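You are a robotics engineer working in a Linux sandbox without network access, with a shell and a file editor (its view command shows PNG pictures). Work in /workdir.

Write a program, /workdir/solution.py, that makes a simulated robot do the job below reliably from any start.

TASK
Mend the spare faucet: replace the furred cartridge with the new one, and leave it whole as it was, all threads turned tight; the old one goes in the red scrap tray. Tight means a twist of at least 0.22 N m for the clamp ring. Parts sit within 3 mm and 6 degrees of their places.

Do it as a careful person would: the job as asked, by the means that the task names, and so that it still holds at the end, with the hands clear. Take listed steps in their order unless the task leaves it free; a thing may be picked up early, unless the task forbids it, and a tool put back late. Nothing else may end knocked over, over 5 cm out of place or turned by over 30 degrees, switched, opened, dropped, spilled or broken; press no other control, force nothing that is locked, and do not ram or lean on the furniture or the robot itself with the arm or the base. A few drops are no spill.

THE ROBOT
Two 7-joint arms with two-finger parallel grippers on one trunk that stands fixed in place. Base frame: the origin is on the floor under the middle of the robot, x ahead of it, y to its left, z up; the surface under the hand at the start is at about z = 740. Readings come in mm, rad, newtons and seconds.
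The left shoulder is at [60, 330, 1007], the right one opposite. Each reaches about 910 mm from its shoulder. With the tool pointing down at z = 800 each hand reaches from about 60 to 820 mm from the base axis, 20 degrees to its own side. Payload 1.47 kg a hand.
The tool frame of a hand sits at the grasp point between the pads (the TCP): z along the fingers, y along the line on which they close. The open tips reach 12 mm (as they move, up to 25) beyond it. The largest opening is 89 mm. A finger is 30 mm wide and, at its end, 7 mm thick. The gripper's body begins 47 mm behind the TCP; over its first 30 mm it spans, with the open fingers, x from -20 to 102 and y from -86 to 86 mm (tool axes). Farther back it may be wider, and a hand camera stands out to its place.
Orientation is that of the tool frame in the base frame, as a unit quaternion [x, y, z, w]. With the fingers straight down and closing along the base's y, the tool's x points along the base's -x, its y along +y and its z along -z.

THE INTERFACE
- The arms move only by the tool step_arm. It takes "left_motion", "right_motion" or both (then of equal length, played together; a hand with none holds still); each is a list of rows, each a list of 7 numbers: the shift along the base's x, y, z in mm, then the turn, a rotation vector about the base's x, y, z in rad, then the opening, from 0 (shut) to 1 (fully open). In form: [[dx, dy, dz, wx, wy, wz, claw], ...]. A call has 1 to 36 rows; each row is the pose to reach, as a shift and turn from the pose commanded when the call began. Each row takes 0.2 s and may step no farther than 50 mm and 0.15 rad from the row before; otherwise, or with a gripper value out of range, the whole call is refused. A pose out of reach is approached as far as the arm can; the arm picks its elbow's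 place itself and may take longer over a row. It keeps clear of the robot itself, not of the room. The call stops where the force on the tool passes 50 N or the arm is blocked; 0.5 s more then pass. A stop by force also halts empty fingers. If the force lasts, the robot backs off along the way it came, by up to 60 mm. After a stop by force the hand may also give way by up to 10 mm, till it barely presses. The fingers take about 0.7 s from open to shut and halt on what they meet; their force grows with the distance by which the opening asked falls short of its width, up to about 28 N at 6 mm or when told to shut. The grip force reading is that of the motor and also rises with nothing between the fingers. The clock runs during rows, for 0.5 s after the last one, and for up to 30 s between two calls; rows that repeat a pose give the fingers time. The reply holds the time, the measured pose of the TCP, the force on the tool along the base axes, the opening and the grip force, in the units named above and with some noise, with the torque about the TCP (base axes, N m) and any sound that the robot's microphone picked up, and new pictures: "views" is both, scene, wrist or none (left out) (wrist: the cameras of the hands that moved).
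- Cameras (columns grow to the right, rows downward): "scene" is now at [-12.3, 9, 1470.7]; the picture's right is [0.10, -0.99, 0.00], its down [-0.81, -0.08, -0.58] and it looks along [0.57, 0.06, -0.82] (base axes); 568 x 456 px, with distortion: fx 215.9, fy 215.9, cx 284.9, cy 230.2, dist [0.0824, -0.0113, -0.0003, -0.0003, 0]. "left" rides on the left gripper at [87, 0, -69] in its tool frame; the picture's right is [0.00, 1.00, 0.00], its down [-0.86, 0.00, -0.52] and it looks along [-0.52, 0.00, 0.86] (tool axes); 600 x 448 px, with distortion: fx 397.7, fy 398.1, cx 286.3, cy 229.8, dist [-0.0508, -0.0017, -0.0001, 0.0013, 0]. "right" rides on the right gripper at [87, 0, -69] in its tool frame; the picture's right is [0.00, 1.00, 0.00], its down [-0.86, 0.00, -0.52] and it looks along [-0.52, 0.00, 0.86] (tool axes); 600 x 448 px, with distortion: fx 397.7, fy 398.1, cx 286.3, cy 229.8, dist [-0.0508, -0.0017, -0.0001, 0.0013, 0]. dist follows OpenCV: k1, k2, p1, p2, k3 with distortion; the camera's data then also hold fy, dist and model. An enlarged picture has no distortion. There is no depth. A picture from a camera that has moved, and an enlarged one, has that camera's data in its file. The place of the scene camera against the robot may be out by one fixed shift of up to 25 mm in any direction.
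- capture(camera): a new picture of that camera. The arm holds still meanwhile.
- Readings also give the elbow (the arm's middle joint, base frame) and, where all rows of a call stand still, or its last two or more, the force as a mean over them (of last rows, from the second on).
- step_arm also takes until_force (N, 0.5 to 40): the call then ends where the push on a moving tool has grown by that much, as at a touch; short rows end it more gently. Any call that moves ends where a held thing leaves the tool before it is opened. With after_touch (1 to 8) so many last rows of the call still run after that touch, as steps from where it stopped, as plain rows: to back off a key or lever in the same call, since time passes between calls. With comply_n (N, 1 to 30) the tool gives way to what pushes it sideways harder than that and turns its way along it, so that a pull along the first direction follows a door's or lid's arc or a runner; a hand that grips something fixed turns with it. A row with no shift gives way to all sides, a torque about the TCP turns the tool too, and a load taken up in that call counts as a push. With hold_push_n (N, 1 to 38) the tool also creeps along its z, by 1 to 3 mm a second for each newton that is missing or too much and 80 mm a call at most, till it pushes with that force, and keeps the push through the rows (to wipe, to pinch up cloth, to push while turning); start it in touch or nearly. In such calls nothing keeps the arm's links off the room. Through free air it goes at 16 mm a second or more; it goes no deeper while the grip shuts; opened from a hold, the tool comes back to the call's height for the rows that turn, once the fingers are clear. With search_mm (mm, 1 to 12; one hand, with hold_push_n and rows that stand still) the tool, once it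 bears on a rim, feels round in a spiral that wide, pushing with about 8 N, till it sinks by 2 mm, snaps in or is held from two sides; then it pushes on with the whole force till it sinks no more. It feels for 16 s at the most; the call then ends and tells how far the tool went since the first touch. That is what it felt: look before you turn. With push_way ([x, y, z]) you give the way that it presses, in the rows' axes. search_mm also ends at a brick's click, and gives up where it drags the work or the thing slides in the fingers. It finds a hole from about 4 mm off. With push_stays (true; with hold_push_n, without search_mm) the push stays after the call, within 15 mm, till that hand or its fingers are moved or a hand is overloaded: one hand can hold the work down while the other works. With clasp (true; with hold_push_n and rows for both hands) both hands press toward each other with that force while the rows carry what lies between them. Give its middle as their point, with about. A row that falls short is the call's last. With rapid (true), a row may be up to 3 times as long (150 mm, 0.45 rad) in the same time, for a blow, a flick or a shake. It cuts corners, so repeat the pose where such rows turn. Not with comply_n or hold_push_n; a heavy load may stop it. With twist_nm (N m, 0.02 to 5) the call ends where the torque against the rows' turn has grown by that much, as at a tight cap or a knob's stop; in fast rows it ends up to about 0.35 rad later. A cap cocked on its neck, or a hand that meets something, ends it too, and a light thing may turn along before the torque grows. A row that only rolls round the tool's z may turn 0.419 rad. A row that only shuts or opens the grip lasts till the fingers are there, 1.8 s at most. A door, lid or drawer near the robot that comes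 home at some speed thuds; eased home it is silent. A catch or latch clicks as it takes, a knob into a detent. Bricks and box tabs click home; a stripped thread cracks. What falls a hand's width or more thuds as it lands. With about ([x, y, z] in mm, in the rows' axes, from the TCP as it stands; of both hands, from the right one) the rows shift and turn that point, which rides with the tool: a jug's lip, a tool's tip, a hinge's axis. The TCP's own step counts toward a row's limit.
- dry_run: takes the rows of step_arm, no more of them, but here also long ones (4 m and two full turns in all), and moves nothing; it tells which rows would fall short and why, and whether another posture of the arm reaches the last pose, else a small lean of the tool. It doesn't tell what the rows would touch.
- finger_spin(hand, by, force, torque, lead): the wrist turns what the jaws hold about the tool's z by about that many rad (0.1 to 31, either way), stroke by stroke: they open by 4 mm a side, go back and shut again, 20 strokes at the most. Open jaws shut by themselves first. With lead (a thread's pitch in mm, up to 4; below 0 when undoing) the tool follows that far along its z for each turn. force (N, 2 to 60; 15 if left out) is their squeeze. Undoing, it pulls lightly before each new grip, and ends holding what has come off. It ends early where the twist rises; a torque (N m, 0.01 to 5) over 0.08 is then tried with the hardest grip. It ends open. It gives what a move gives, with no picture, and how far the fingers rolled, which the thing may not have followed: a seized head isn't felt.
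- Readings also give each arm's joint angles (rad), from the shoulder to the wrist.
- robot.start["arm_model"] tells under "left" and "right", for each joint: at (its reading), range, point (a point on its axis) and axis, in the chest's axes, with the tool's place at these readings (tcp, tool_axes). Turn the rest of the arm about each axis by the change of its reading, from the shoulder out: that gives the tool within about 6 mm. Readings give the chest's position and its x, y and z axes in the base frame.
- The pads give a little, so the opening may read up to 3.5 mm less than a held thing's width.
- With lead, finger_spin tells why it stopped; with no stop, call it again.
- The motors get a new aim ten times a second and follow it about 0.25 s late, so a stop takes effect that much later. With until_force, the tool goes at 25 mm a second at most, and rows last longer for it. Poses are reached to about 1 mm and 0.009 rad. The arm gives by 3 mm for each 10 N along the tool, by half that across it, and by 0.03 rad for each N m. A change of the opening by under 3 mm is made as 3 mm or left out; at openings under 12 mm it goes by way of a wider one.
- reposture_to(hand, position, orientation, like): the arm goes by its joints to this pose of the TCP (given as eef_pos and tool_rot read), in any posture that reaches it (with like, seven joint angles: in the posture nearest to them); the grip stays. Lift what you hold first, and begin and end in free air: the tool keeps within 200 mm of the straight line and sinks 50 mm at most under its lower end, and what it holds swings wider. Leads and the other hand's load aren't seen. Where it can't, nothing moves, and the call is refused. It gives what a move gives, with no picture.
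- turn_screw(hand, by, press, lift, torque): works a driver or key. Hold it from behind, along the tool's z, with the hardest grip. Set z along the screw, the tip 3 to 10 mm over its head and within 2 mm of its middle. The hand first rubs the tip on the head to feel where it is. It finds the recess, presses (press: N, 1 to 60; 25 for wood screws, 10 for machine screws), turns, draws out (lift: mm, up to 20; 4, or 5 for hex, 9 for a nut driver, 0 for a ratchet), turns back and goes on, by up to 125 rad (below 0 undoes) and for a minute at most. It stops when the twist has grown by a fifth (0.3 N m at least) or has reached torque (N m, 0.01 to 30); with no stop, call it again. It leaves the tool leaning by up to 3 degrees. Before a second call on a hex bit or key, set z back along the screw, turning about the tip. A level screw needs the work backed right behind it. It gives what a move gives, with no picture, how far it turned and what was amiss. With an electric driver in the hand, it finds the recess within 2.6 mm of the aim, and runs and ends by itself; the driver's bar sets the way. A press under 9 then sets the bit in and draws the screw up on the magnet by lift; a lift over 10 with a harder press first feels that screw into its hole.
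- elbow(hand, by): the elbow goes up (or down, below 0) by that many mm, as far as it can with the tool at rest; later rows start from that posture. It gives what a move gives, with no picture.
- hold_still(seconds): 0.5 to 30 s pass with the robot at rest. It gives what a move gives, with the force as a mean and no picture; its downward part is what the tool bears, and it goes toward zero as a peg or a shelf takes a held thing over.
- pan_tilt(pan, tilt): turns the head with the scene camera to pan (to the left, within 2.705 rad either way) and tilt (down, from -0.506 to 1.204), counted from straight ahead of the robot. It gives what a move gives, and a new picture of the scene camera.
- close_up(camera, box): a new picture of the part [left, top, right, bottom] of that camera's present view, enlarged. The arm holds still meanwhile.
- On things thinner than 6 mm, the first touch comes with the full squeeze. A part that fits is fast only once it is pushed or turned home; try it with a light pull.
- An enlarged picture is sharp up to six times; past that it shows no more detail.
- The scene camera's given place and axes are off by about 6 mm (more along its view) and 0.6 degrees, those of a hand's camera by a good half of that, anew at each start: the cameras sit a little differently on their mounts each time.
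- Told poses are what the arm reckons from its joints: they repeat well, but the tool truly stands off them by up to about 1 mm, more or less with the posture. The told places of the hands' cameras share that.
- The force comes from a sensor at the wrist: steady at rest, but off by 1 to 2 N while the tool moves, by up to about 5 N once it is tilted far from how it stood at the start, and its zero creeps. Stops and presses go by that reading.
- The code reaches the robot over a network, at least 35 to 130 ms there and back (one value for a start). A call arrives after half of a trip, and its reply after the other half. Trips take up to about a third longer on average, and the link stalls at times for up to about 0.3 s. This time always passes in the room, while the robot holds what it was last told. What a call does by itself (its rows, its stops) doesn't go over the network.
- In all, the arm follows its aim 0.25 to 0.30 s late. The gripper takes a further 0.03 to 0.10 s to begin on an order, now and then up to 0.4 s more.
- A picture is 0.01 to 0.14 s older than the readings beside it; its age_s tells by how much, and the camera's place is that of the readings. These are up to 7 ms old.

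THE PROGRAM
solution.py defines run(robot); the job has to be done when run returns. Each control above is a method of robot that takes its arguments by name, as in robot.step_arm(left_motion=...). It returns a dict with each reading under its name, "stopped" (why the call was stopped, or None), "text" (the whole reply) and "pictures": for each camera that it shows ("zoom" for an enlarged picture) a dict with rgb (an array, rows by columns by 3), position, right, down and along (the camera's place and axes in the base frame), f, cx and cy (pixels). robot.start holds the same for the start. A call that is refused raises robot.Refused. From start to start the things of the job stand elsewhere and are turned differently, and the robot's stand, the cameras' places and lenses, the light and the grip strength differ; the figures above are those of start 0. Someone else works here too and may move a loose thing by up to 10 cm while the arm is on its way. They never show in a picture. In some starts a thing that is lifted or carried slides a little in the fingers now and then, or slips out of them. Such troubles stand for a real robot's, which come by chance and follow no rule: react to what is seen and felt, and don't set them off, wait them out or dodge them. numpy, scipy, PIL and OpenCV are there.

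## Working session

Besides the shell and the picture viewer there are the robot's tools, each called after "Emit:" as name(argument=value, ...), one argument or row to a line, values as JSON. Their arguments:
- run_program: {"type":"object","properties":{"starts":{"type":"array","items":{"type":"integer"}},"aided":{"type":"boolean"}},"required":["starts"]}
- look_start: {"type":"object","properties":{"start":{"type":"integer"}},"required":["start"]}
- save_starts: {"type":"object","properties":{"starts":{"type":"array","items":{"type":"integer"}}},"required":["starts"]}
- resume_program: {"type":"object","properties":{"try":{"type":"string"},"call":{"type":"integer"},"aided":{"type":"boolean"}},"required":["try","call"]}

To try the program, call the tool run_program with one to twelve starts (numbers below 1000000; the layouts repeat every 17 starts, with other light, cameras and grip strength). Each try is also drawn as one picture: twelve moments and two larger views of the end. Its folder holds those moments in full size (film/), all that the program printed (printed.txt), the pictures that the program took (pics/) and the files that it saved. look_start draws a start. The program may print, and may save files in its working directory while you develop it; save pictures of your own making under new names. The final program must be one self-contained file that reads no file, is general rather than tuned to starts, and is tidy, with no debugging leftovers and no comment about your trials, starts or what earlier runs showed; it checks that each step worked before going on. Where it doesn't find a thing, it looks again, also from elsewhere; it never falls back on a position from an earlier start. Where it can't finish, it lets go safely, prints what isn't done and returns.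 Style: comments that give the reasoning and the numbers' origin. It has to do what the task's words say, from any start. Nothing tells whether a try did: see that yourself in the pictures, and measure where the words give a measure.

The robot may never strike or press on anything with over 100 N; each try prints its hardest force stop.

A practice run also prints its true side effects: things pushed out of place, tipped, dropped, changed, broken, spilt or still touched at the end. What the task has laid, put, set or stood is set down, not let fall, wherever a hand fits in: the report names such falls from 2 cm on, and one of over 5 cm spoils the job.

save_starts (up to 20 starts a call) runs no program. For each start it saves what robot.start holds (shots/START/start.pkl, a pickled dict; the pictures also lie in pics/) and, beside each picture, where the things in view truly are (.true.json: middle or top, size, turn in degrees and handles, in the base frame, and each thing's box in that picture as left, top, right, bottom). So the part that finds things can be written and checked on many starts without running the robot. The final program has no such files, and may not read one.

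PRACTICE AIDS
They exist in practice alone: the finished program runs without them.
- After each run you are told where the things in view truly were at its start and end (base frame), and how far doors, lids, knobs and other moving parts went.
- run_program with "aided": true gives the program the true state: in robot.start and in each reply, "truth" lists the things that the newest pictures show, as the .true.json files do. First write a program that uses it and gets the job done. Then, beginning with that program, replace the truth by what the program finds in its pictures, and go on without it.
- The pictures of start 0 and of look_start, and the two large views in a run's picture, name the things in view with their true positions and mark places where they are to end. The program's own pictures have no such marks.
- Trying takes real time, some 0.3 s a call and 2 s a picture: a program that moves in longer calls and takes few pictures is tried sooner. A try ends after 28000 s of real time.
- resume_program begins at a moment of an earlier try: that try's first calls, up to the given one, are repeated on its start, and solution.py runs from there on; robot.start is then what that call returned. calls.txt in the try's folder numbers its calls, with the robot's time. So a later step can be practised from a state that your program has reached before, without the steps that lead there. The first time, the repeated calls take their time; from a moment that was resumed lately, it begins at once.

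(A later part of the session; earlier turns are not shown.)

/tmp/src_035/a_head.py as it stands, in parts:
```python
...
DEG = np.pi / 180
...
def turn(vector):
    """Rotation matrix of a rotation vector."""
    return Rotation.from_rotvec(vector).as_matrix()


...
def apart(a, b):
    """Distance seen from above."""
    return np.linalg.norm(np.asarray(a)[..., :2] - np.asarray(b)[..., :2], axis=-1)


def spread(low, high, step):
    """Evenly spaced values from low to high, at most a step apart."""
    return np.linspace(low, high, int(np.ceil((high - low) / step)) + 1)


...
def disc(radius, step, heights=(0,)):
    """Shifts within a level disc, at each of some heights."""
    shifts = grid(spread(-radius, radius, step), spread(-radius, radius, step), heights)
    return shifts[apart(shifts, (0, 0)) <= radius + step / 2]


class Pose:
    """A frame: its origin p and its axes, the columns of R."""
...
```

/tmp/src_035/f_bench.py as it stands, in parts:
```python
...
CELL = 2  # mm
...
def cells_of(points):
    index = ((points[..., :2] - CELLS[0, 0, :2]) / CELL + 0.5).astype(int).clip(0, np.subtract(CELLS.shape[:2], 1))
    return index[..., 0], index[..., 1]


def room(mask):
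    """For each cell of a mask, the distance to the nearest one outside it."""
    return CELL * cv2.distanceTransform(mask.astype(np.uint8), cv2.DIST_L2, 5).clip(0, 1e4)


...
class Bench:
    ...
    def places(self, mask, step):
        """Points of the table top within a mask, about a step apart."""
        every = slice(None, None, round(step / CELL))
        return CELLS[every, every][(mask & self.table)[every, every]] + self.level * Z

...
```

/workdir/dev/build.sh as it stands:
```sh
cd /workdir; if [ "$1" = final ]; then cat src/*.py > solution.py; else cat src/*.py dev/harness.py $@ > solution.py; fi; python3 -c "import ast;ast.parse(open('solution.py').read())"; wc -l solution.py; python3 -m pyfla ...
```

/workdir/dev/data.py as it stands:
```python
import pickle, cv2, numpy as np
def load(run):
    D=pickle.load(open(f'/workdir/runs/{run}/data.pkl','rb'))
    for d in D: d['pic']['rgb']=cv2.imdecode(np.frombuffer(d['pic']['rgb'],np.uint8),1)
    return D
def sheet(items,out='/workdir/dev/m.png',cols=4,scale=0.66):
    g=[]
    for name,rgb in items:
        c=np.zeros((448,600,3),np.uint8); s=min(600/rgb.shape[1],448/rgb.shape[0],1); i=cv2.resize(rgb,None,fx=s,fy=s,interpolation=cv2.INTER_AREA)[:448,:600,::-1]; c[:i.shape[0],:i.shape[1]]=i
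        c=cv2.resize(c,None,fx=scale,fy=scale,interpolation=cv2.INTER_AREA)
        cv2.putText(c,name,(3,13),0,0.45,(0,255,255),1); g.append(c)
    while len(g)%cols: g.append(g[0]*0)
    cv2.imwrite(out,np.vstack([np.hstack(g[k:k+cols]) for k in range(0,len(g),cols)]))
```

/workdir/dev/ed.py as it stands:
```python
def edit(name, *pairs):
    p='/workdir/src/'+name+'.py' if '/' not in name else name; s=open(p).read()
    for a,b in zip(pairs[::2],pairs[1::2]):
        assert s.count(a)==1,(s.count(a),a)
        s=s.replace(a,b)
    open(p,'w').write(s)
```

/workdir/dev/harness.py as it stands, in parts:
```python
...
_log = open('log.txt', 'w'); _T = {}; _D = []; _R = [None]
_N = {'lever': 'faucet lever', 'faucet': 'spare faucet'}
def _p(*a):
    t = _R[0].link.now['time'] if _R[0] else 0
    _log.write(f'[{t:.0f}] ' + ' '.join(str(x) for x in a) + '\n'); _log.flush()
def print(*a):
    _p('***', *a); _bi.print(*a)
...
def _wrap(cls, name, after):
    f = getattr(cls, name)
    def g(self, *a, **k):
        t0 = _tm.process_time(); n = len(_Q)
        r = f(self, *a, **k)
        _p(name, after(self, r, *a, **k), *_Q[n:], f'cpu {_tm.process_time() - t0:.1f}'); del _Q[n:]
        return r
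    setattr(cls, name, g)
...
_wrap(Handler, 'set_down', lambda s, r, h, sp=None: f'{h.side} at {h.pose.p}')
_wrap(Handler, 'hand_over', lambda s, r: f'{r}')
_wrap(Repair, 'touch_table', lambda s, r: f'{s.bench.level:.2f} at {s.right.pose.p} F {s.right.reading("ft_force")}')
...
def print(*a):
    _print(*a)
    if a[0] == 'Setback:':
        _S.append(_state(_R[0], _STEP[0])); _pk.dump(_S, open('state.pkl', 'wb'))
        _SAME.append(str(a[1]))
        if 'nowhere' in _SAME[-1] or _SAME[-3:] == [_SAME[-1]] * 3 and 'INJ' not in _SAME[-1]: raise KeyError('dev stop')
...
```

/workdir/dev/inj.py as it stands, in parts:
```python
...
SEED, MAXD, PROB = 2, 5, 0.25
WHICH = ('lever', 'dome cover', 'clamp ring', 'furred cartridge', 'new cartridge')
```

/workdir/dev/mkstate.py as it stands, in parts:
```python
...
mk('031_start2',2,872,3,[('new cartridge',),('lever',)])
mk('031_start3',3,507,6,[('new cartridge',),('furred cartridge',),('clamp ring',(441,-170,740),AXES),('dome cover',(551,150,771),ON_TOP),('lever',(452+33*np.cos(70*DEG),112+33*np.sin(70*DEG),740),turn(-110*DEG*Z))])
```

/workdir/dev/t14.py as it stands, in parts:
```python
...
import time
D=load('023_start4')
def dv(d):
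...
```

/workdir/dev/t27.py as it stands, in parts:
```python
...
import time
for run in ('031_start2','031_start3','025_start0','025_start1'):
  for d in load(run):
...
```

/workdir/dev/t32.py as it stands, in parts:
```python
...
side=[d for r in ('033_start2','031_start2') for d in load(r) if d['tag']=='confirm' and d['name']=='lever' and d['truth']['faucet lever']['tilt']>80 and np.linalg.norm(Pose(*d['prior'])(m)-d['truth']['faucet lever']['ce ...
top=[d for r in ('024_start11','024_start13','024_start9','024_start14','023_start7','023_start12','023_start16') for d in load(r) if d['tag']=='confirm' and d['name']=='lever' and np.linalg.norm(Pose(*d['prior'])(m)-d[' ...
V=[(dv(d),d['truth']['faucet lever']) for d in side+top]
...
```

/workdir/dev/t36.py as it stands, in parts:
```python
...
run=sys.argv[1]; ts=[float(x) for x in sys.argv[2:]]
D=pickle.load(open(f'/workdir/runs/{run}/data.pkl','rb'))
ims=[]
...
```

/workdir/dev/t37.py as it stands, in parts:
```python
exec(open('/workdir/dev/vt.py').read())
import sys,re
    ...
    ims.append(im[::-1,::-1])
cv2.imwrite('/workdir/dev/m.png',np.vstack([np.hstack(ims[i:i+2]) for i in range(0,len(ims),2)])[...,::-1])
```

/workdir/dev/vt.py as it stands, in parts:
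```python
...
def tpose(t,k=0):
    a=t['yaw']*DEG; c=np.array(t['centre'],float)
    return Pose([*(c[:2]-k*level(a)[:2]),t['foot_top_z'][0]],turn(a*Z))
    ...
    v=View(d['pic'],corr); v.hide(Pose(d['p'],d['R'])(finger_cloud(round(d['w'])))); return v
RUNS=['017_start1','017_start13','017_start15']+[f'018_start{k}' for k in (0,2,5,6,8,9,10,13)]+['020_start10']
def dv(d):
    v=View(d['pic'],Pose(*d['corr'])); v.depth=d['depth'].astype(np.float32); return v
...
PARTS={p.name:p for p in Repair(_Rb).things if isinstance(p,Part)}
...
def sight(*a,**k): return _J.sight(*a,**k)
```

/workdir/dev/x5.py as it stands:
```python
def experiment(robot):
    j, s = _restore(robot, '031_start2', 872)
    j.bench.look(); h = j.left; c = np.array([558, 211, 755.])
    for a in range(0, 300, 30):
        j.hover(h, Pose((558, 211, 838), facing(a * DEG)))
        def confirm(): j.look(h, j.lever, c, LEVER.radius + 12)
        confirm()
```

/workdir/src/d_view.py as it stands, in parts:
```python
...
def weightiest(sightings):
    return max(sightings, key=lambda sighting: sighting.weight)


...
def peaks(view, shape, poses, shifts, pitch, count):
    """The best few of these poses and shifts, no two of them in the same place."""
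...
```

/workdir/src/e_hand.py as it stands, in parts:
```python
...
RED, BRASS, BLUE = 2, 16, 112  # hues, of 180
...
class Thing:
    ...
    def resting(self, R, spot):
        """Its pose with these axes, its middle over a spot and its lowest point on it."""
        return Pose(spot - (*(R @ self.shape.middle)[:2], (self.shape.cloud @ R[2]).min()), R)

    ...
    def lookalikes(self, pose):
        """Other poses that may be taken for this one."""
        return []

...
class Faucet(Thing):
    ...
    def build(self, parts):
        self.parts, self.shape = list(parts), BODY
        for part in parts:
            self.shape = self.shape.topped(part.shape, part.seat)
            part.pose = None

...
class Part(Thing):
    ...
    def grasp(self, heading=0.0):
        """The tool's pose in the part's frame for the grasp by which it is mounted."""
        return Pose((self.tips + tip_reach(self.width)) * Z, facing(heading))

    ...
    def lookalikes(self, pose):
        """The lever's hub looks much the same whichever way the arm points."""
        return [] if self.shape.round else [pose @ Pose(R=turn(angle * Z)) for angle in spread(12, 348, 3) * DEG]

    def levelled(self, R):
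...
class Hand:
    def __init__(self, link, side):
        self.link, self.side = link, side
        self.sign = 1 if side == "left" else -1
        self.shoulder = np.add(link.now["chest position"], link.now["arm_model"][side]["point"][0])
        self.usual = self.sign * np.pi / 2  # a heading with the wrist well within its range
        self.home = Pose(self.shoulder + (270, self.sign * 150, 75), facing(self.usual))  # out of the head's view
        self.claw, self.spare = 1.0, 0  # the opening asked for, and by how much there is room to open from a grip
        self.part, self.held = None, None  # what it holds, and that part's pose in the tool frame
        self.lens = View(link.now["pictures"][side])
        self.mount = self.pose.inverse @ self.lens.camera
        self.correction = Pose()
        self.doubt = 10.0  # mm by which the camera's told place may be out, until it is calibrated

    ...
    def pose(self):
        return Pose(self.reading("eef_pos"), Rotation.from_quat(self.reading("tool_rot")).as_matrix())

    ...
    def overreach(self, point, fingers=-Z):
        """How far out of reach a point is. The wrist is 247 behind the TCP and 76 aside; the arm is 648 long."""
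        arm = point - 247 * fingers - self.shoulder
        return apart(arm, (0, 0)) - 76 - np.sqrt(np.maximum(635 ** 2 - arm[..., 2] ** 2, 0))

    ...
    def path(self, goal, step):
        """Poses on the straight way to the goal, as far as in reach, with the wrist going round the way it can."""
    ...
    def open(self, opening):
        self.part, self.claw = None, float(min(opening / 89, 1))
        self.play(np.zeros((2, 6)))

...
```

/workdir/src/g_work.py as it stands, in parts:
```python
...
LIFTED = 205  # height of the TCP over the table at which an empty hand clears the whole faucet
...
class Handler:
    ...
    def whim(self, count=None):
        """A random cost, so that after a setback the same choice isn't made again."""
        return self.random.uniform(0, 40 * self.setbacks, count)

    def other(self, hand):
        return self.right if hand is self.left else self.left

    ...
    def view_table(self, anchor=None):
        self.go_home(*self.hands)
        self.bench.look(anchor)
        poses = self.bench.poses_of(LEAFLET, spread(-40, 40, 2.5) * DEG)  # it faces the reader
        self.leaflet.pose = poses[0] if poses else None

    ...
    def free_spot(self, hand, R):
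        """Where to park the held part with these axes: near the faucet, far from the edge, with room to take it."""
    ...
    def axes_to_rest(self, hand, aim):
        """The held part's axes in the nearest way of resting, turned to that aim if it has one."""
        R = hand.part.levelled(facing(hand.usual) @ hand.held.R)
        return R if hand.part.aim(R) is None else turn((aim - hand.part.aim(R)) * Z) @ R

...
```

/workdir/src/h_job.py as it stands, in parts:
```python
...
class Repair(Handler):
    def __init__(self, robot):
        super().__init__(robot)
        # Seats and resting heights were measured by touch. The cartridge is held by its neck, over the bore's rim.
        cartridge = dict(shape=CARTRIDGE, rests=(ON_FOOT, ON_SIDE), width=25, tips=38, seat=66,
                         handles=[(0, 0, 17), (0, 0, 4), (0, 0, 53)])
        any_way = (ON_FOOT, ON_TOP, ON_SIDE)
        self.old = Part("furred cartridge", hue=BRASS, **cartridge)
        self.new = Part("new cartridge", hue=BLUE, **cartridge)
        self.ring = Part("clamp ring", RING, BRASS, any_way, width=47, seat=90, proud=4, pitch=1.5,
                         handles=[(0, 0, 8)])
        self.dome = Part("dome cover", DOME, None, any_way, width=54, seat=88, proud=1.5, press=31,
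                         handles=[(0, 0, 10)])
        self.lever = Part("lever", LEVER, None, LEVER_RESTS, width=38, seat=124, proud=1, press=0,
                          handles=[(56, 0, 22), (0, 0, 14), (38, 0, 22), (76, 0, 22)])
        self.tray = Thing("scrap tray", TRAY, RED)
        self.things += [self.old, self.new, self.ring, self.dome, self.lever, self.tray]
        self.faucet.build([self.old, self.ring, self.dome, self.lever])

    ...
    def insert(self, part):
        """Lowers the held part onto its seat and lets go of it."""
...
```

```bash
cd /workdir; python3 - <<'E'
import sys; sys.path.insert(0,'dev')
from ed import edit
edit('g_work',
'''        """Where to park the held part with these axes: near the faucet, far from the edge, with room to take it."""
        bench, relief = self.bench, self.relief(CELL) - self.bench.level
        spots = bench.places(bench.free, 10)
''','''        """Where to park the held part with these axes: near the faucet, far from the edge, with room to take it."""
        bench, relief = self.bench, self.relief(CELL) - self.bench.level
        spots = bench.places(bench.free, 10)
''',
'''        lack += sum(np.maximum(each.overreach(spots + LIFTED * Z), 0) for each in self.hands)
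        costs = 4 * lack + np.maximum(170 - room(bench.table)[cells_of(spots)], 0) + self.whim(len(spots))
        return spots[np.argmin(costs + 0.4 * apart(spots, self.faucet.spot))]
''','''        for each in {hand, getattr(self, hand.part.taker)}:  # with some reach to spare, in case the part is moved
            lack += np.maximum(each.overreach(spots + LIFTED * Z) + 40, 0)
        edge = np.maximum(200 - room(bench.table)[cells_of(spots)], 0)  # a part that slips out may roll that far
        return spots[np.argmin(4 * lack + 1.5 * edge + 0.4 * apart(spots, self.faucet.spot) + self.whim(len(spots)))]
''')
edit('e_hand','''    width: float = 0     # between''','''    taker: str = "right"  # the hand that brings it to where it is to end
    width: float = 0     # between''')
edit('h_job','''hue=BRASS, **cartridge)''','''hue=BRASS, taker="left", **cartridge)''')
E
cat > dev/t38.py <<'E'
exec(open('/workdir/dev/vt.py').read())
import sys,json,os
R=['025_start0','037_start1','031_start2','031_start3','023_start4','037_start5','018_start6','023_start7','037_start8','035_start9','037_start10','024_start11','023_start12','035_start13','024_start14','017_start15','023_start16']
g=[]
for run in R:
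    n=int(run.split('start')[1]); st=pickle.load(open(f'/workdir/shots/{n}/start.pkl','rb'))
    class Rb: start=st
    j=Repair(Rb); T={}
    for d in pickle.load(open(f'/workdir/runs/{run}/data.pkl','rb')):
        for k,v in d['truth'].items(): T.setdefault(k,v)
    f=sorted(glob.glob(f'/workdir/runs/{run}/pics/*scene.png')); f=[x for x in f if not os.path.basename(x).startswith('000')][0]
    pic=json.load(open(f[:-4]+'.json')); pic['rgb']=cv2.imread(f)[...,::-1]
    j.bench.link=lambda *a,**k:{'pictures':{'scene':pic}}; j.go_home=lambda *a:None
    j.faucet.pose=tpose(T['spare faucet'],35); j.faucet.spot=j.faucet.pose(j.faucet.shape.middle); j.view_table(j.faucet)
    if 'new cartridge' in T: j.new.pose=tpose(T['new cartridge'])
    t=T['scrap tray']; j.tray.pose=Pose((*t['top'][:2],740),turn(t['yaw']*DEG*Z))
    b=j.bench; im=b.rgb.copy(); im[~b.table]//=3; out=[]
    for p in (j.lever,j.dome,j.ring,j.old):
        j.faucet.build(j.faucet.parts[:-1]); h=j.right; h.part=p; h.held=p.grasp().inverse
        Rr=j.axes_to_rest(h,h.usual); s=j.free_spot(h,Rr); p.pose=p.resting(Rr,s); im[cells_of(p.pose(p.shape.cloud))]=(0,255,0) if p is not j.old else (255,255,0)
        out.append(f"{room(b.table)[cells_of(s)]:.0f}/{apart(s,j.faucet.pose.p):.0f}")
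    print(run,out,flush=True)
    im=cv2.resize(im[::-1,::-1,::-1][:420,60:740],None,fx=.6,fy=.6,interpolation=cv2.INTER_AREA); cv2.putText(im,str(n),(4,14),0,0.5,(0,255,255)); g.append(im)
while len(g)%4: g.append(g[0]*0)
cv2.imwrite('dev/m.png',np.vstack([np.hstack(g[k:k+4]) for k in range(0,len(g),4)]))
E
ls shots; python3 dev/t38.py
```

```text
0
1
10
11
12
13
14
15
16
2
3
4
5
6
7
8
9
025_start0 ['332/235', '222/167', '280/338', '132/170']
037_start1 ['354/252', '216/417', '128/169', '84/202']
031_start2 ['102/180', '272/213', '62/206', '172/142']
031_start3 ['162/449', '128/165', '172/426', '68/163']
023_start4 ['122/180', '222/384', '92/183', '202/162']
037_start5 ['352/251', '228/147', '252/369', '138/166']
018_start6 ['120/186', '78/230', '136/454', '190/160']
023_start7 ['278/371', '156/163', '246/149', '206/164']
037_start8 ['262/366', '118/162', '162/438', '78/204']
035_start9 ['98/173', '98/221', '128/469', '58/193']
037_start10 ['200/173', '310/163', '290/296', '130/163']
024_start11 ['74/180', '130/472', '130/472', '62/211']
023_start12 ['216/150', '136/169', '86/197', '76/164']
035_start13 ['144/177', '174/408', '92/171', '84/172']
024_start14 ['86/240', '108/171', '146/219', '88/171']
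017_start15 ['288/378', '254/164', '124/169', '184/168']
023_start16 ['346/166', '196/170', '346/281', '276/169']
```

View /workdir/dev/m.png

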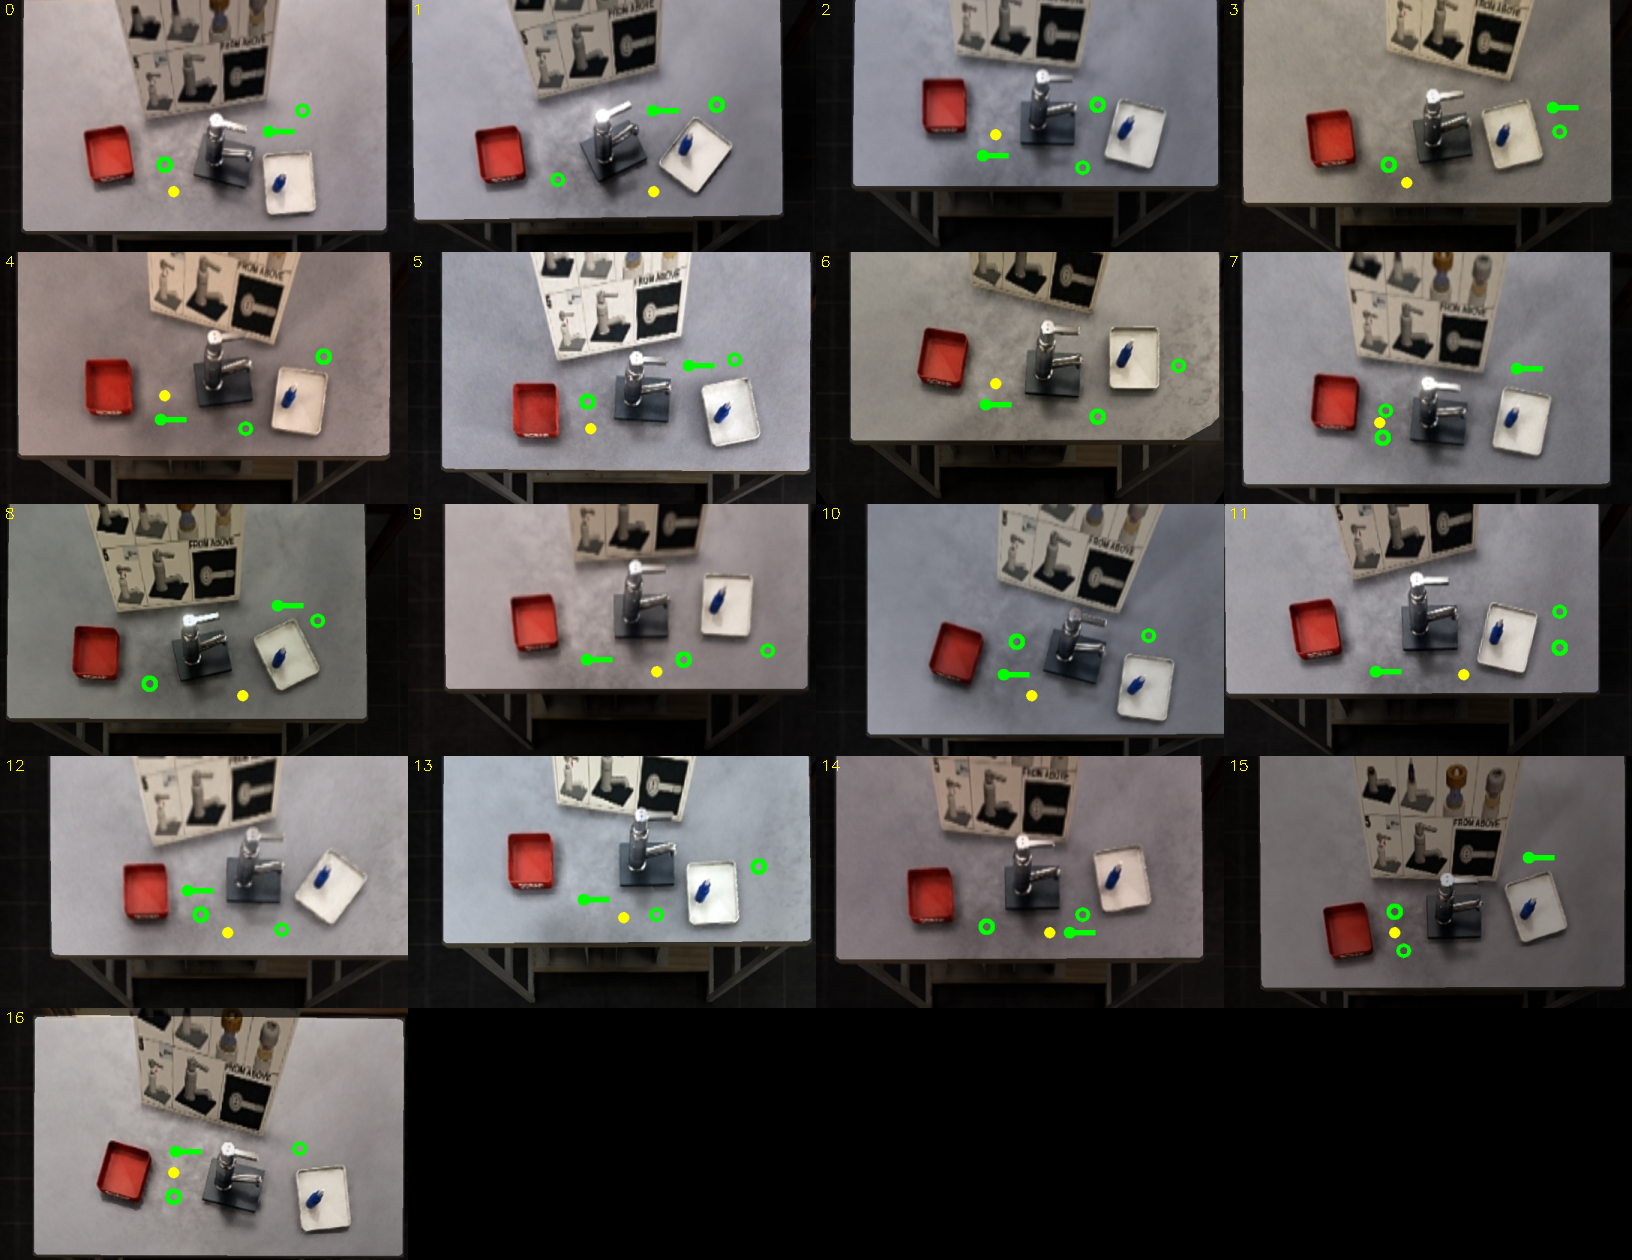

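```bash
cd /workdir; python3 - <<'E'
import sys; sys.path.insert(0,'dev')
from ed import edit
edit('g_work',
'''        for each in {hand, getattr(self, hand.part.taker)}:  # with some reach to spare, in case the part is moved
            lack += np.maximum(each.overreach(spots + LIFTED * Z) + 40, 0)
        edge = np.maximum(200 - room(bench.table)[cells_of(spots)], 0)  # a part that slips out may roll that far
        return spots[np.argmin(4 * lack + 1.5 * edge + 0.4 * apart(spots, self.faucet.spot) + self.whim(len(spots)))]
''','''        lack += sum(np.maximum(each.overreach(spots + LIFTED * Z), 0) for each in self.hands)
        edge = np.maximum(170 - room(bench.table)[cells_of(spots)], 0)  # a part that slips out may roll that far
        return spots[np.argmin(4 * lack + edge + 0.4 * apart(spots, self.faucet.spot) + self.whim(len(spots)))]
''')
edit('e_hand','''    taker: str = "right"  # the hand that brings it to where it is to end
''','')
edit('h_job','''hue=BRASS, taker="left", **cartridge)''','''hue=BRASS, **cartridge)''')
E
cat > dev/t39.py <<'E'
# lever confirms: the true pose must beat its lookalike, from a right prior and from a flipped one
from vt import *
import sys,time
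th=PARTS['lever']
for r in sys.argv[1:]:
    for d in load(r):
        t=d['truth'].get('faucet lever')
        if d['tag']!='confirm' or d['name']!='lever' or not t: continue
        v=dv(d); out=[]
        for a in (0,180,40):
            before=Pose(*d['prior'])@Pose(R=turn(a*DEG*Z)); t0=time.time()
            poses=[before]+peaks(v,th.shape,th.lookalikes(before),disc(8,2),2,1)
            S=[sight(v,th,p,8,6) for p in poses]; s=weightiest(S)
            out.append(f"{a}: w {S[0].weight:.1f} {S[-1].weight:.1f} err {np.linalg.norm(s.pose(th.shape.middle)-t['centre']):.1f}")
        print(r,f"t{d['t']:.0f} tilt {t['tilt']}",' | '.join(out),f'{time.time()-t0:.1f}s',flush=True)
E
cd dev; python3 t39.py 037_start8 036_start2 037_start1 037_start5 037_start10 035_start9
```

```text
037_start8 t114 tilt 0 0: w 11.5 7.9 err 1.0 | 180: w 8.5 11.5 err 1.0 | 40: w 7.2 11.5 err 1.0 1.3s
037_start8 t169 tilt 0 0: w 7.0 8.3 err 1.5 | 180: w 8.3 6.4 err 1.5 | 40: w 5.8 8.3 err 1.5 1.4s
037_start8 t250 tilt 89 0: w 8.4 -1.9 err 1.0 | 180: w 5.3 -1.9 err 64.7 | 40: w 8.4 8.4 err 1.0 1.3s
037_start8 t250 tilt 89 0: w 8.7 -1.8 err 0.9 | 180: w 6.8 -1.8 err 65.2 | 40: w 8.2 -1.9 err 1.1 1.3s
037_start8 t1017 tilt 89 0: w 7.1 -1.0 err 0.6 | 180: w 5.3 -1.0 err 65.6 | 40: w 7.1 -1.9 err 0.6 1.4s
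037_start8 t1017 tilt 89 0: w 7.0 -1.8 err 0.6 | 180: w 4.2 -1.8 err 65.0 | 40: w 7.0 -1.7 err 0.6 1.4s
037_start8 t1112 tilt 0 0: w 10.8 8.1 err 0.8 | 180: w 9.5 10.8 err 0.8 | 40: w 8.0 12.1 err 1.3 1.4s
037_start8 t1156 tilt 0 0: w 10.9 7.9 err 1.1 | 180: w 8.7 10.9 err 1.1 | 40: w 7.1 12.1 err 1.4 1.2s
036_start2 t1017 tilt 89 0: w 7.4 -1.3 err 2.4 | 180: w 4.7 7.4 err 2.4 | 40: w 4.2 7.4 err 2.4 1.3s
036_start2 t1068 tilt 89 0: w 7.2 7.2 err 2.0 | 180: w 3.5 7.2 err 2.0 | 40: w 3.4 7.2 err 2.0 1.3s
036_start2 t1286 tilt 89 0: w 10.3 -1.3 err 1.2 | 180: w 7.9 10.3 err 1.2 | 40: w 10.3 10.3 err 1.2 1.4s
036_start2 t1342 tilt 89 0: w 9.3 -1.9 err 1.4 | 180: w 7.1 9.3 err 1.4 | 40: w 9.3 9.3 err 1.4 1.3s
036_start2 t1428 tilt 0 0: w 11.1 8.2 err 0.9 | 180: w 8.6 11.1 err 0.9 | 40: w 7.2 11.1 err 0.9 1.3s
036_start2 t1473 tilt 0 0: w 11.9 8.2 err 1.6 | 180: w 9.0 11.9 err 1.6 | 40: w 7.9 11.9 err 1.6 1.2s
037_start1 t112 tilt 0 0: w 11.7 9.3 err 1.7 | 180: w 9.3 11.7 err 1.7 | 40: w 7.5 11.7 err 1.7 1.2s
037_start5 t114 tilt 0 0: w 13.3 9.1 err 1.7 | 180: w 9.6 13.3 err 1.7 | 40: w 8.4 12.6 err 1.8 1.2s
037_start5 t617 tilt 0 0: w 12.6 7.6 err 1.0 | 180: w 8.6 12.6 err 1.0 | 40: w 7.0 12.7 err 1.2 1.3s
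037_start5 t660 tilt 0 0: w 13.4 10.6 err 1.2 | 180: w 9.6 13.7 err 1.2 | 40: w 8.9 13.7 err 1.2 1.2s
037_start10 t114 tilt 0 0: w 12.1 9.3 err 1.5 | 180: w 9.3 12.3 err 1.6 | 40: w 7.9 12.4 err 1.6 1.2s
037_start10 t855 tilt 0 0: w 11.8 11.4 err 0.5 | 180: w 9.0 11.8 err 0.5 | 40: w 8.3 11.8 err 0.5 1.4s
037_start10 t899 tilt 0 0: w 11.9 8.9 err 0.7 | 180: w 9.0 11.9 err 0.7 | 40: w 7.5 11.9 err 0.8 1.3s
035_start9 t118 tilt 0 0: w 12.8 8.6 err 1.8 | 180: w 9.3 12.8 err 1.8 | 40: w 8.0 12.8 err 1.8 1.3s
035_start9 t543 tilt 0 0: w 11.9 9.0 err 1.0 | 180: w 8.6 11.9 err 1.0 | 40: w 7.4 12.0 err 1.0 1.5s
035_start9 t584 tilt 0 0: w 13.2 8.8 err 1.4 | 180: w 9.5 13.2 err 1.4 | 40: w 7.9 13.1 err 1.4 1.1s
```

```bash
cd /workdir; python3 - <<'E'
import sys; sys.path.insert(0,'dev')
from ed import edit
edit('e_hand','''        """The lever's hub looks much the same whichever way the arm points."""
        return [] if self.shape.round else [pose @ Pose(R=turn(angle * Z)) for angle in spread(12, 348, 3) * DEG]
''','''        """The lever's hub looks much the same whichever way the arm points; its slope is set by how it rests."""
        swivelled = [] if self.shape.round else [pose @ Pose(R=turn(angle * Z)) for angle in spread(12, 348, 3) * DEG]
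        return [other for other in swivelled if abs(other.R[2, 0] - pose.R[2, 0]) < 0.1]
''')
edit('dev/harness.py','''_wrap(Handler, 'hand_over\'''','''_LT = [0]
_wrap(Handler, 'lift', lambda s, r, h, p: _LT.__setitem__(0, s.link.now['time']) or f'{p.name} {h.pose.p}')
_play0 = Hand.play
def _pl(self, steps, **o):
    p0, t0, part = self.pose.p, self.link.now['time'], self.part
    try: return _play0(self, steps, **o)
    except Setback as e:
        if 'slipped' in str(e): _p('SLIP', part.name, 'from', p0, 'to', self.pose.p, 'planned', np.array(steps)[-1][:3], f'call began {t0 - _LT[0]:.1f} s after lift, lasted {self.link.now["time"] - t0:.1f}', self.link.now.get('stopped'))
        raise
Hand.play = _pl
_wrap(Handler, 'hand_over\'''')
E
cd dev; python3 t39.py 037_start8 036_start2 | grep 'tilt 89'; cd ..; bash dev/build.sh
```

```text
037_start8 t250 tilt 89 0: w 8.4 5.3 err 1.0 | 180: w 5.3 8.3 err 1.0 | 40: w 8.4 -1.0 err 1.0 0.6s
037_start8 t250 tilt 89 0: w 8.7 5.1 err 0.9 | 180: w 6.8 8.7 err 0.9 | 40: w 8.2 -1.4 err 1.1 0.7s
037_start8 t1017 tilt 89 0: w 7.1 4.1 err 0.6 | 180: w 5.3 7.1 err 0.6 | 40: w 7.1 -1.7 err 0.6 0.6s
037_start8 t1017 tilt 89 0: w 7.0 4.2 err 0.6 | 180: w 4.2 7.0 err 0.6 | 40: w 7.0 -1.7 err 0.6 0.7s
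036_start2 t1017 tilt 89 0: w 7.4 4.8 err 2.4 | 180: w 4.7 7.4 err 2.4 | 40: w 4.2 4.7 err 65.4 0.7s
036_start2 t1068 tilt 89 0: w 7.2 3.5 err 2.0 | 180: w 3.5 7.2 err 2.0 | 40: w 3.4 3.5 err 64.8 0.7s
036_start2 t1286 tilt 89 0: w 10.3 6.3 err 1.2 | 180: w 7.9 10.3 err 1.2 | 40: w 10.3 -1.3 err 1.2 0.6s
036_start2 t1342 tilt 89 0: w 9.3 5.6 err 1.4 | 180: w 7.1 9.3 err 1.4 | 40: w 9.3 -1.7 err 1.4 0.6s
1648 solution.py
```

Emit:
run_program(
  starts=[100,101,102,103,104,105,106,107,108,109,110,111],
  aided=true,
)

```text
start 100: the program ran to its end; ended at 579 s after 338 calls; force stops 0; side effects: none; picture: runs/038_start100/film.png
truly, at the start (base frame, mm): spare faucet middle [506.0, -87.0, 790.0], turned -89.0 degrees; new cartridge middle [514.0, -325.0, 783.0], turned -72.0 degrees; dome cover middle [505.0, -52.0, 844.0], turned -89.0 degrees; faucet lever middle [506.0, -85.0, 878.0], turned -89.0 degrees; scrap tray top [453.0, 263.0, 744.0], turned -82.0 degrees; white parts tray middle [536.0, -360.0, 747.0], turned -72.0 degrees; faucet leaflet middle [731.0, -23.0, 873.0], turned -92.0 degrees; red scrap tray middle [453.0, 263.0, 755.0], turned -82.0 degrees
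truly, at the end (base frame, mm): spare faucet middle [506.0, -87.0, 790.0], turned -89.0 degrees; new cartridge middle [505.0, -52.0, 845.0], turned -72.0 degrees; dome cover middle [505.0, -52.0, 844.0], turned -90.0 degrees; faucet lever middle [505.0, -85.0, 878.0], turned -90.0 degrees; furred cartridge middle [454.0, 262.0, 783.0], turned -90.0 degrees; scrap tray top [453.0, 263.0, 744.0], turned -82.0 degrees; white parts tray middle [536.0, -360.0, 747.0], turned -72.0 degrees; red scrap tray middle [453.0, 263.0, 755.0], turned -82.0 degrees

start 101: the program ran to its end; ended at 596 s after 330 calls; force stops 0; side effects: none; picture: runs/038_start101/film.png
truly, at the start (base frame, mm): spare faucet middle [453.0, -99.0, 790.0], turned -104.0 degrees; new cartridge middle [395.0, -355.0, 783.0], turned -84.0 degrees; dome cover middle [461.0, -65.0, 844.0], turned -104.0 degrees; faucet lever middle [453.0, -97.0, 878.0], turned -104.0 degrees; scrap tray top [489.0, 257.0, 744.0], turned -106.0 degrees; red scrap tray middle [489.0, 257.0, 755.0], turned -106.0 degrees; white parts tray middle [409.0, -394.0, 747.0], turned -84.0 degrees
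truly, at the end (base frame, mm): spare faucet middle [453.0, -99.0, 790.0], turned -104.0 degrees; dome cover middle [461.0, -65.0, 844.0], turned -106.0 degrees; faucet lever middle [454.0, -97.0, 878.0], turned -103.0 degrees; furred cartridge middle [488.0, 257.0, 783.0], turned -103.0 degrees; scrap tray top [489.0, 257.0, 744.0], turned -106.0 degrees; white parts tray middle [409.0, -394.0, 747.0], turned -84.0 degrees; red scrap tray middle [489.0, 257.0, 755.0], turned -106.0 degrees

start 102: the program ran to its end; ended at 663 s after 364 calls; force stops 0; side effects: none; picture: runs/038_start102/film.png
truly, at the start (base frame, mm): spare faucet middle [504.0, -70.0, 790.0], turned -104.0 degrees; new cartridge middle [416.0, -245.0, 783.0], turned -85.0 degrees; dome cover middle [513.0, -36.0, 844.0], turned -104.0 degrees; faucet lever middle [504.0, -68.0, 878.0], turned -104.0 degrees; scrap tray top [521.0, 313.0, 744.0], turned -81.0 degrees; white parts tray middle [430.0, -284.0, 747.0], turned -85.0 degrees; red scrap tray middle [521.0, 313.0, 755.0], turned -81.0 degrees
truly, at the end (base frame, mm): spare faucet middle [504.0, -70.0, 790.0], turned -104.0 degrees; dome cover middle [513.0, -36.0, 844.0], turned -105.0 degrees; faucet lever middle [505.0, -68.0, 878.0], turned -103.0 degrees; furred cartridge middle [520.0, 312.0, 783.0], turned -104.0 degrees; scrap tray top [521.0, 313.0, 744.0], turned -81.0 degrees; white parts tray middle [430.0, -284.0, 747.0], turned -85.0 degrees; red scrap tray middle [521.0, 313.0, 755.0], turned -81.0 degrees
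Setback: the fingers shut to 0 mm instead of 38

start 103: the program ran to its end; ended at 611 s after 332 calls; force stops 0; side effects: none; picture: runs/038_start103/film.png
truly, at the start (base frame, mm): spare faucet middle [538.0, -5.0, 790.0], turned -65.0 degrees; new cartridge middle [537.0, -235.0, 783.0], turned -128.0 degrees; dome cover middle [523.0, 27.0, 844.0], turned -65.0 degrees; faucet lever middle [537.0, -3.0, 878.0], turned -65.0 degrees; scrap tray top [524.0, 364.0, 744.0], turned -83.0 degrees; red scrap tray middle [524.0, 364.0, 755.0], turned -83.0 degrees
truly, at the end (base frame, mm): spare faucet middle [538.0, -5.0, 790.0], turned -65.0 degrees; dome cover middle [523.0, 27.0, 844.0], turned -65.0 degrees; faucet lever middle [537.0, -3.0, 878.0], turned -66.0 degrees; furred cartridge middle [525.0, 364.0, 783.0], turned -64.0 degrees; scrap tray top [524.0, 364.0, 744.0], turned -83.0 degrees; red scrap tray middle [524.0, 364.0, 755.0], turned -83.0 degrees; white parts tray middle [520.0, -273.0, 747.0], turned -128.0 degrees

start 104: the program ran to its end; ended at 587 s after 338 calls; force stops 0; side effects: none; picture: runs/038_start104/film.png
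truly, at the start (base frame, mm): spare faucet middle [630.0, -94.0, 790.0], turned -91.0 degrees; new cartridge middle [593.0, -342.0, 783.0], turned -105.0 degrees; dome cover middle [631.0, -59.0, 844.0], turned -91.0 degrees; faucet lever middle [630.0, -92.0, 878.0], turned -91.0 degrees; scrap tray top [681.0, 249.0, 744.0], turned -90.0 degrees; red scrap tray middle [681.0, 249.0, 755.0], turned -90.0 degrees
truly, at the end (base frame, mm): spare faucet middle [630.0, -94.0, 790.0], turned -91.0 degrees; dome cover middle [631.0, -59.0, 844.0], turned -91.0 degrees; faucet lever middle [630.0, -92.0, 878.0], turned -92.0 degrees; furred cartridge middle [681.0, 250.0, 783.0], turned -91.0 degrees; scrap tray top [681.0, 249.0, 744.0], turned -90.0 degrees; white parts tray middle [592.0, -383.0, 747.0], turned -105.0 degrees

start 105: the program ran to its end; ended at 320 s after 166 calls; force stops 0; side effects: cartridge old is still touched; picture: runs/038_start105/film.png
truly, at the start (base frame, mm): spare faucet middle [584.0, -50.0, 790.0], turned -81.0 degrees; new cartridge middle [574.0, -243.0, 783.0], turned -76.0 degrees; dome cover middle [578.0, -15.0, 844.0], turned -81.0 degrees; faucet lever middle [583.0, -48.0, 878.0], turned -81.0 degrees; scrap tray top [573.0, 314.0, 744.0], turned -83.0 degrees; white parts tray middle [593.0, -279.0, 747.0], turned -76.0 degrees
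truly, at the end (base frame, mm): spare faucet middle [584.0, -50.0, 790.0], turned -81.0 degrees; new cartridge middle [574.0, -243.0, 783.0], turned -76.0 degrees; clamp ring middle [432.0, -180.0, 748.0], turned -127.0 degrees; dome cover middle [561.0, 130.0, 755.0], turned -81.0 degrees; faucet lever middle [471.0, 120.0, 754.0], turned -91.0 degrees; furred cartridge middle [550.0, 160.0, 810.0], turned -81.0 degrees; scrap tray top [573.0, 314.0, 744.0], turned -83.0 degrees; red scrap tray middle [573.0, 314.0, 755.0], turned -83.0 degrees; faucet leaflet middle [923.0, -93.0, 873.0], turned -104.0 degrees
Setback: the furred cartridge didn't touch down where it should
Setback: the furred cartridge didn't touch down where it should
Setback: the furred cartridge didn't touch down where it should
EXC 
  File "solution.py", line 1627, in print
    if 'nowhere' in _SAME[-1] or _SAME[-3:] == [_SAME[-1]] * 3 and 'INJ' not in _SAME[-1]: raise KeyError('dev stop')
                                                                                           ^^^^^^^^^^^^^^^^^^^^^^^^^^
KeyError: 'dev stop'

start 106: the program ran to its end; ended at 610 s after 344 calls; force stops 0; side effects: none; picture: runs/038_start106/film.png
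truly, at the start (base frame, mm): spare faucet middle [609.0, -63.0, 790.0], turned -83.0 degrees; new cartridge middle [542.0, -270.0, 783.0], turned -98.0 degrees; dome cover middle [604.0, -28.0, 844.0], turned -83.0 degrees; faucet lever middle [608.0, -61.0, 878.0], turned -83.0 degrees; scrap tray top [583.0, 308.0, 744.0], turned -89.0 degrees; red scrap tray middle [583.0, 308.0, 755.0], turned -89.0 degrees; white parts tray middle [546.0, -311.0, 747.0], turned -98.0 degrees
truly, at the end (base frame, mm): spare faucet middle [609.0, -62.0, 790.0], turned -83.0 degrees; dome cover middle [604.0, -28.0, 844.0], turned -82.0 degrees; faucet lever middle [608.0, -61.0, 878.0], turned -83.0 degrees; furred cartridge middle [583.0, 307.0, 783.0], turned -83.0 degrees; scrap tray top [583.0, 308.0, 744.0], turned -89.0 degrees; white parts tray middle [546.0, -311.0, 747.0], turned -98.0 degrees

start 107: the program ran to its end; ended at 583 s after 333 calls; force stops 0; side effects: none; picture: runs/038_start107/film.png
truly, at the start (base frame, mm): spare faucet middle [552.0, -102.0, 790.0], turned -93.0 degrees; new cartridge middle [493.0, -356.0, 783.0], turned -78.0 degrees; dome cover middle [554.0, -67.0, 844.0], turned -93.0 degrees; faucet lever middle [553.0, -100.0, 878.0], turned -93.0 degrees; scrap tray top [506.0, 246.0, 744.0], turned -89.0 degrees; red scrap tray middle [506.0, 246.0, 755.0], turned -89.0 degrees
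truly, at the end (base frame, mm): spare faucet middle [552.0, -102.0, 790.0], turned -93.0 degrees; dome cover middle [554.0, -67.0, 844.0], turned -93.0 degrees; faucet lever middle [552.0, -100.0, 878.0], turned -94.0 degrees; furred cartridge middle [506.0, 246.0, 783.0], turned -93.0 degrees; scrap tray top [506.0, 246.0, 744.0], turned -89.0 degrees; white parts tray middle [511.0, -394.0, 747.0], turned -78.0 degrees; red scrap tray middle [506.0, 246.0, 755.0], turned -89.0 degrees

start 108: the program ran to its end; ended at 665 s after 361 calls; force stops 0; side effects: none; picture: runs/038_start108/film.png
truly, at the start (base frame, mm): spare faucet middle [637.0, -112.0, 790.0], turned -94.0 degrees; new cartridge middle [677.0, -338.0, 783.0], turned -90.0 degrees; dome cover middle [640.0, -77.0, 844.0], turned -94.0 degrees; faucet lever middle [637.0, -110.0, 878.0], turned -94.0 degrees; scrap tray top [682.0, 249.0, 744.0], turned -100.0 degrees
truly, at the end (base frame, mm): spare faucet middle [637.0, -112.0, 790.0], turned -94.0 degrees; new cartridge middle [640.0, -77.0, 845.0], turned -91.0 degrees; dome cover middle [640.0, -77.0, 844.0], turned -95.0 degrees; faucet lever middle [637.0, -110.0, 878.0], turned -95.0 degrees; furred cartridge middle [682.0, 248.0, 783.0], turned -95.0 degrees; scrap tray top [682.0, 249.0, 744.0], turned -100.0 degrees
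Setback: the dome cover didn't touch down where it should

start 109: the program ran to its end; ended at 715 s after 390 calls; force stops 0; side effects: none; picture: runs/038_start109/film.png
truly, at the start (base frame, mm): spare faucet middle [479.0, -39.0, 790.0], turned -95.0 degrees; new cartridge middle [475.0, -272.0, 783.0], turned -101.0 degrees; dome cover middle [482.0, -4.0, 844.0], turned -95.0 degrees; faucet lever middle [479.0, -37.0, 878.0], turned -95.0 degrees; scrap tray top [533.0, 299.0, 744.0], turned -95.0 degrees; red scrap tray middle [533.0, 299.0, 755.0], turned -95.0 degrees
truly, at the end (base frame, mm): spare faucet middle [479.0, -39.0, 790.0], turned -95.0 degrees; new cartridge middle [483.0, -4.0, 845.0], turned -101.0 degrees; dome cover middle [482.0, -4.0, 844.0], turned -96.0 degrees; faucet lever middle [479.0, -37.0, 878.0], turned -96.0 degrees; furred cartridge middle [541.0, 300.0, 783.0], turned -72.0 degrees; scrap tray top [540.0, 300.0, 744.0], turned -94.0 degrees; white parts tray middle [477.0, -314.0, 747.0], turned -101.0 degrees; red scrap tray middle [540.0, 300.0, 755.0], turned -94.0 degrees
Setback: the lever slipped out of the fingers
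Setback: something is in the way under the furred cartridge

start 110: the program ran to its end; ended at 323 s after 168 calls; force stops 0; side effects: cartridge old is still touched; picture: runs/038_start110/film.png
truly, at the start (base frame, mm): spare faucet middle [535.0, 3.0, 790.0], turned -77.0 degrees; new cartridge middle [512.0, -253.0, 783.0], turned -64.0 degrees; dome cover middle [527.0, 37.0, 844.0], turned -77.0 degrees; faucet lever middle [535.0, 5.0, 878.0], turned -77.0 degrees; scrap tray top [535.0, 356.0, 744.0], turned -93.0 degrees; white parts tray middle [538.0, -284.0, 747.0], turned -64.0 degrees
truly, at the end (base frame, mm): spare faucet middle [535.0, 3.0, 790.0], turned -77.0 degrees; new cartridge middle [512.0, -253.0, 783.0], turned -64.0 degrees; clamp ring middle [410.0, -140.0, 748.0], turned -143.0 degrees; dome cover middle [510.0, 179.0, 755.0], turned -76.0 degrees; faucet lever middle [419.0, 170.0, 754.0], turned -91.0 degrees; furred cartridge middle [500.0, 190.0, 810.0], turned -78.0 degrees; scrap tray top [535.0, 356.0, 744.0], turned -93.0 degrees; red scrap tray middle [535.0, 356.0, 755.0], turned -93.0 degrees; faucet leaflet middle [806.0, 94.0, 873.0], turned -84.0 degrees
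Setback: the furred cartridge didn't touch down where it should
Setback: the furred cartridge didn't touch down where it should
Setback: the furred cartridge didn't touch down where it should
EXC 
  File "solution.py", line 1627, in print
    if 'nowhere' in _SAME[-1] or _SAME[-3:] == [_SAME[-1]] * 3 and 'INJ' not in _SAME[-1]: raise KeyError('dev stop')
                                                                                           ^^^^^^^^^^^^^^^^^^^^^^^^^^
KeyError: 'dev stop'

start 111: the program ran to its end; ended at 615 s after 332 calls; force stops 0; side effects: none; picture: runs/038_start111/film.png
truly, at the start (base frame, mm): spare faucet middle [662.0, -97.0, 790.0], turned -89.0 degrees; new cartridge middle [689.0, -342.0, 783.0], turned -93.0 degrees; dome cover middle [662.0, -62.0, 844.0], turned -89.0 degrees; faucet lever middle [662.0, -95.0, 878.0], turned -89.0 degrees; scrap tray top [630.0, 257.0, 744.0], turned -84.0 degrees
truly, at the end (base frame, mm): spare faucet middle [662.0, -97.0, 790.0], turned -89.0 degrees; new cartridge middle [661.0, -62.0, 845.0], turned -92.0 degrees; dome cover middle [662.0, -62.0, 844.0], turned -90.0 degrees; faucet lever middle [662.0, -95.0, 878.0], turned -89.0 degrees; furred cartridge middle [631.0, 254.0, 783.0], turned -89.0 degrees; scrap tray top [630.0, 257.0, 744.0], turned -84.0 degrees
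```

```bash
cd /workdir; cat > dev/odd.sh <<'E'
for d in /workdir/runs/$1_*; do echo == $(basename $d); grep '\*\*\*\|SLIP\|False\|hand_over\|EXC\|END\|STOP\|ONLOOK\|thud\|crack' $d/log.txt | cut -c1-230;  grep measure $d/log.txt | grep -v 'tcp-in-part \[ *-\?[012]\.[0-9]* *-\?[012]\.[0-9]* *\(2[2-8]\|6[2-5]\)' | cut -c1-200; done
E
bash dev/odd.sh 038
```

```text
== 038_start100
[579] END cpu 54.364619096
[392] measure clamp ring  True tcp-in-part [-0.1  0.7 29.1] lean 0.8 err [-0.3 -0.3  0.3] tilt 0.4/0 0.65/228 cpu 0.3
== 038_start101
[377]    STOP stopped in row 3 (right hand): it sank and bears again, or is held from two sides; the commanded pose is now the measured one
[596] END cpu 52.229014395
[364] measure new cartridge  True tcp-in-part [-0.1 -0.2 61.8] lean 0.7 err [0.5 0.1 0.8] tilt 0.7/0 0.67/215 cpu 0.3
[377]    STOP stopped in row 3 (right hand): it sank and bears again, or is held from two sides; the commanded pose is now the measured one
== 038_start102
[538] *** Setback: the fingers shut to 0 mm instead of 38
[573] confirm lever False   q [ 0.9  0.8 -0.3] 0.12/426!c0.00 0.13/429!c0.02 cpu 2.9
[663] END cpu 76.482942558
== 038_start103
[387]    STOP stopped in row 3 (right hand): it sank and bears again, or is held from two sides; the commanded pose is now the measured one
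[580]    STOP stopped in row 3 (right hand): it sank and bears again, or is held from two sides; the commanded pose is now the measured one
[611] END cpu 51.530645504
[387]    STOP stopped in row 3 (right hand): it sank and bears again, or is held from two sides; the commanded pose is now the measured one
[580]    STOP stopped in row 3 (right hand): it sank and bears again, or is held from two sides; the commanded pose is now the measured one
== 038_start104
[587] END cpu 50.206879416
[369] measure new cartridge  True tcp-in-part [ 0.6 -0.3 61.8] lean 0.3 err [-0.9  1.2  0.5] tilt 0.3/0 0.70/217 cpu 0.4
== 038_start105
[296] *** Setback: the furred cartridge didn't touch down where it should
[308] *** Setback: the furred cartridge didn't touch down where it should
[320] *** Setback: the furred cartridge didn't touch down where it should
[320] EXC Traceback (most recent call last):
[320] END cpu 40.209735302
== 038_start106
[386] confirm clamp ring False   q [ 0.9  0.2 -0.4] 0.12/250!c0.03 0.11/252!c0.00 cpu 0.4
[610] END cpu 56.078381542
[363] measure new cartridge  True tcp-in-part [ 0.6 -0.7 61.6] lean 0.3 err [-0.5  1.1  0.4] tilt 0.4/0 0.72/215 cpu 0.4
== 038_start107
[583] END cpu 51.767322801
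[252] measure clamp ring  True tcp-in-part [-0.1  1.2 30.7] lean 0.1 err [-0.7  0.1  0.3] tilt 0.2/0 0.59/231 cpu 0.3
== 038_start108
[179] *** Setback: the dome cover didn't touch down where it should
[665] END cpu 54.634175461
== 038_start109
[136] SLIP lever from [380.7 184.1 931.6] to [381.3 183.8 888.7] planned [   0.1   -0.4 -144. ] call began 3.9 s after lift, lasted 2.2 stopped in row 9 (right hand): the held thing left the tool; the commanded pose is now the mea
[136] *** Setback: the lever slipped out of the fingers
[356] *** Setback: something is in the way under the furred cartridge
[363] measure furred cartridge  False tcp-in-part [-0.3  0.7 62.4] lean 0.2 err [-0.  -0.3 21.8] tilt 0.2/1 0.36/105!c0.76 cpu 0.3
[715] END cpu 78.954389553
[136] SLIP lever from [380.7 184.1 931.6] to [381.3 183.8 888.7] planned [   0.1   -0.4 -144. ] call began 3.9 s after lift, lasted 2.2 stopped in row 9 (right hand): the held thing left the tool; the
[196] measure lever  True tcp-in-part [55.6  1.1 36. ] lean 0.2 err [-1.3  1.8  0.7] tilt 0.5/0 yaw -0.0 0.75/310 cpu 1.4
[399] measure furred cartridge  True tcp-in-part [ 0.8  0.4 61.6] lean 0.5 err [-1.3  0.9  1.3] tilt 0.9/0 0.65/212 cpu 0.3
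== 038_start110
[299] *** Setback: the furred cartridge didn't touch down where it should
[311] *** Setback: the furred cartridge didn't touch down where it should
[323] *** Setback: the furred cartridge didn't touch down where it should
[323] EXC Traceback (most recent call last):
[323] END cpu 43.556626734
[318] measure furred cartridge  True tcp-in-part [ 1.7 -0.1 66.1] lean 1.6 err [0.4 0.5 0.8] tilt 0.2/1 0.65/213 cpu 0.3
== 038_start111
[616] END cpu 51.308356038
```

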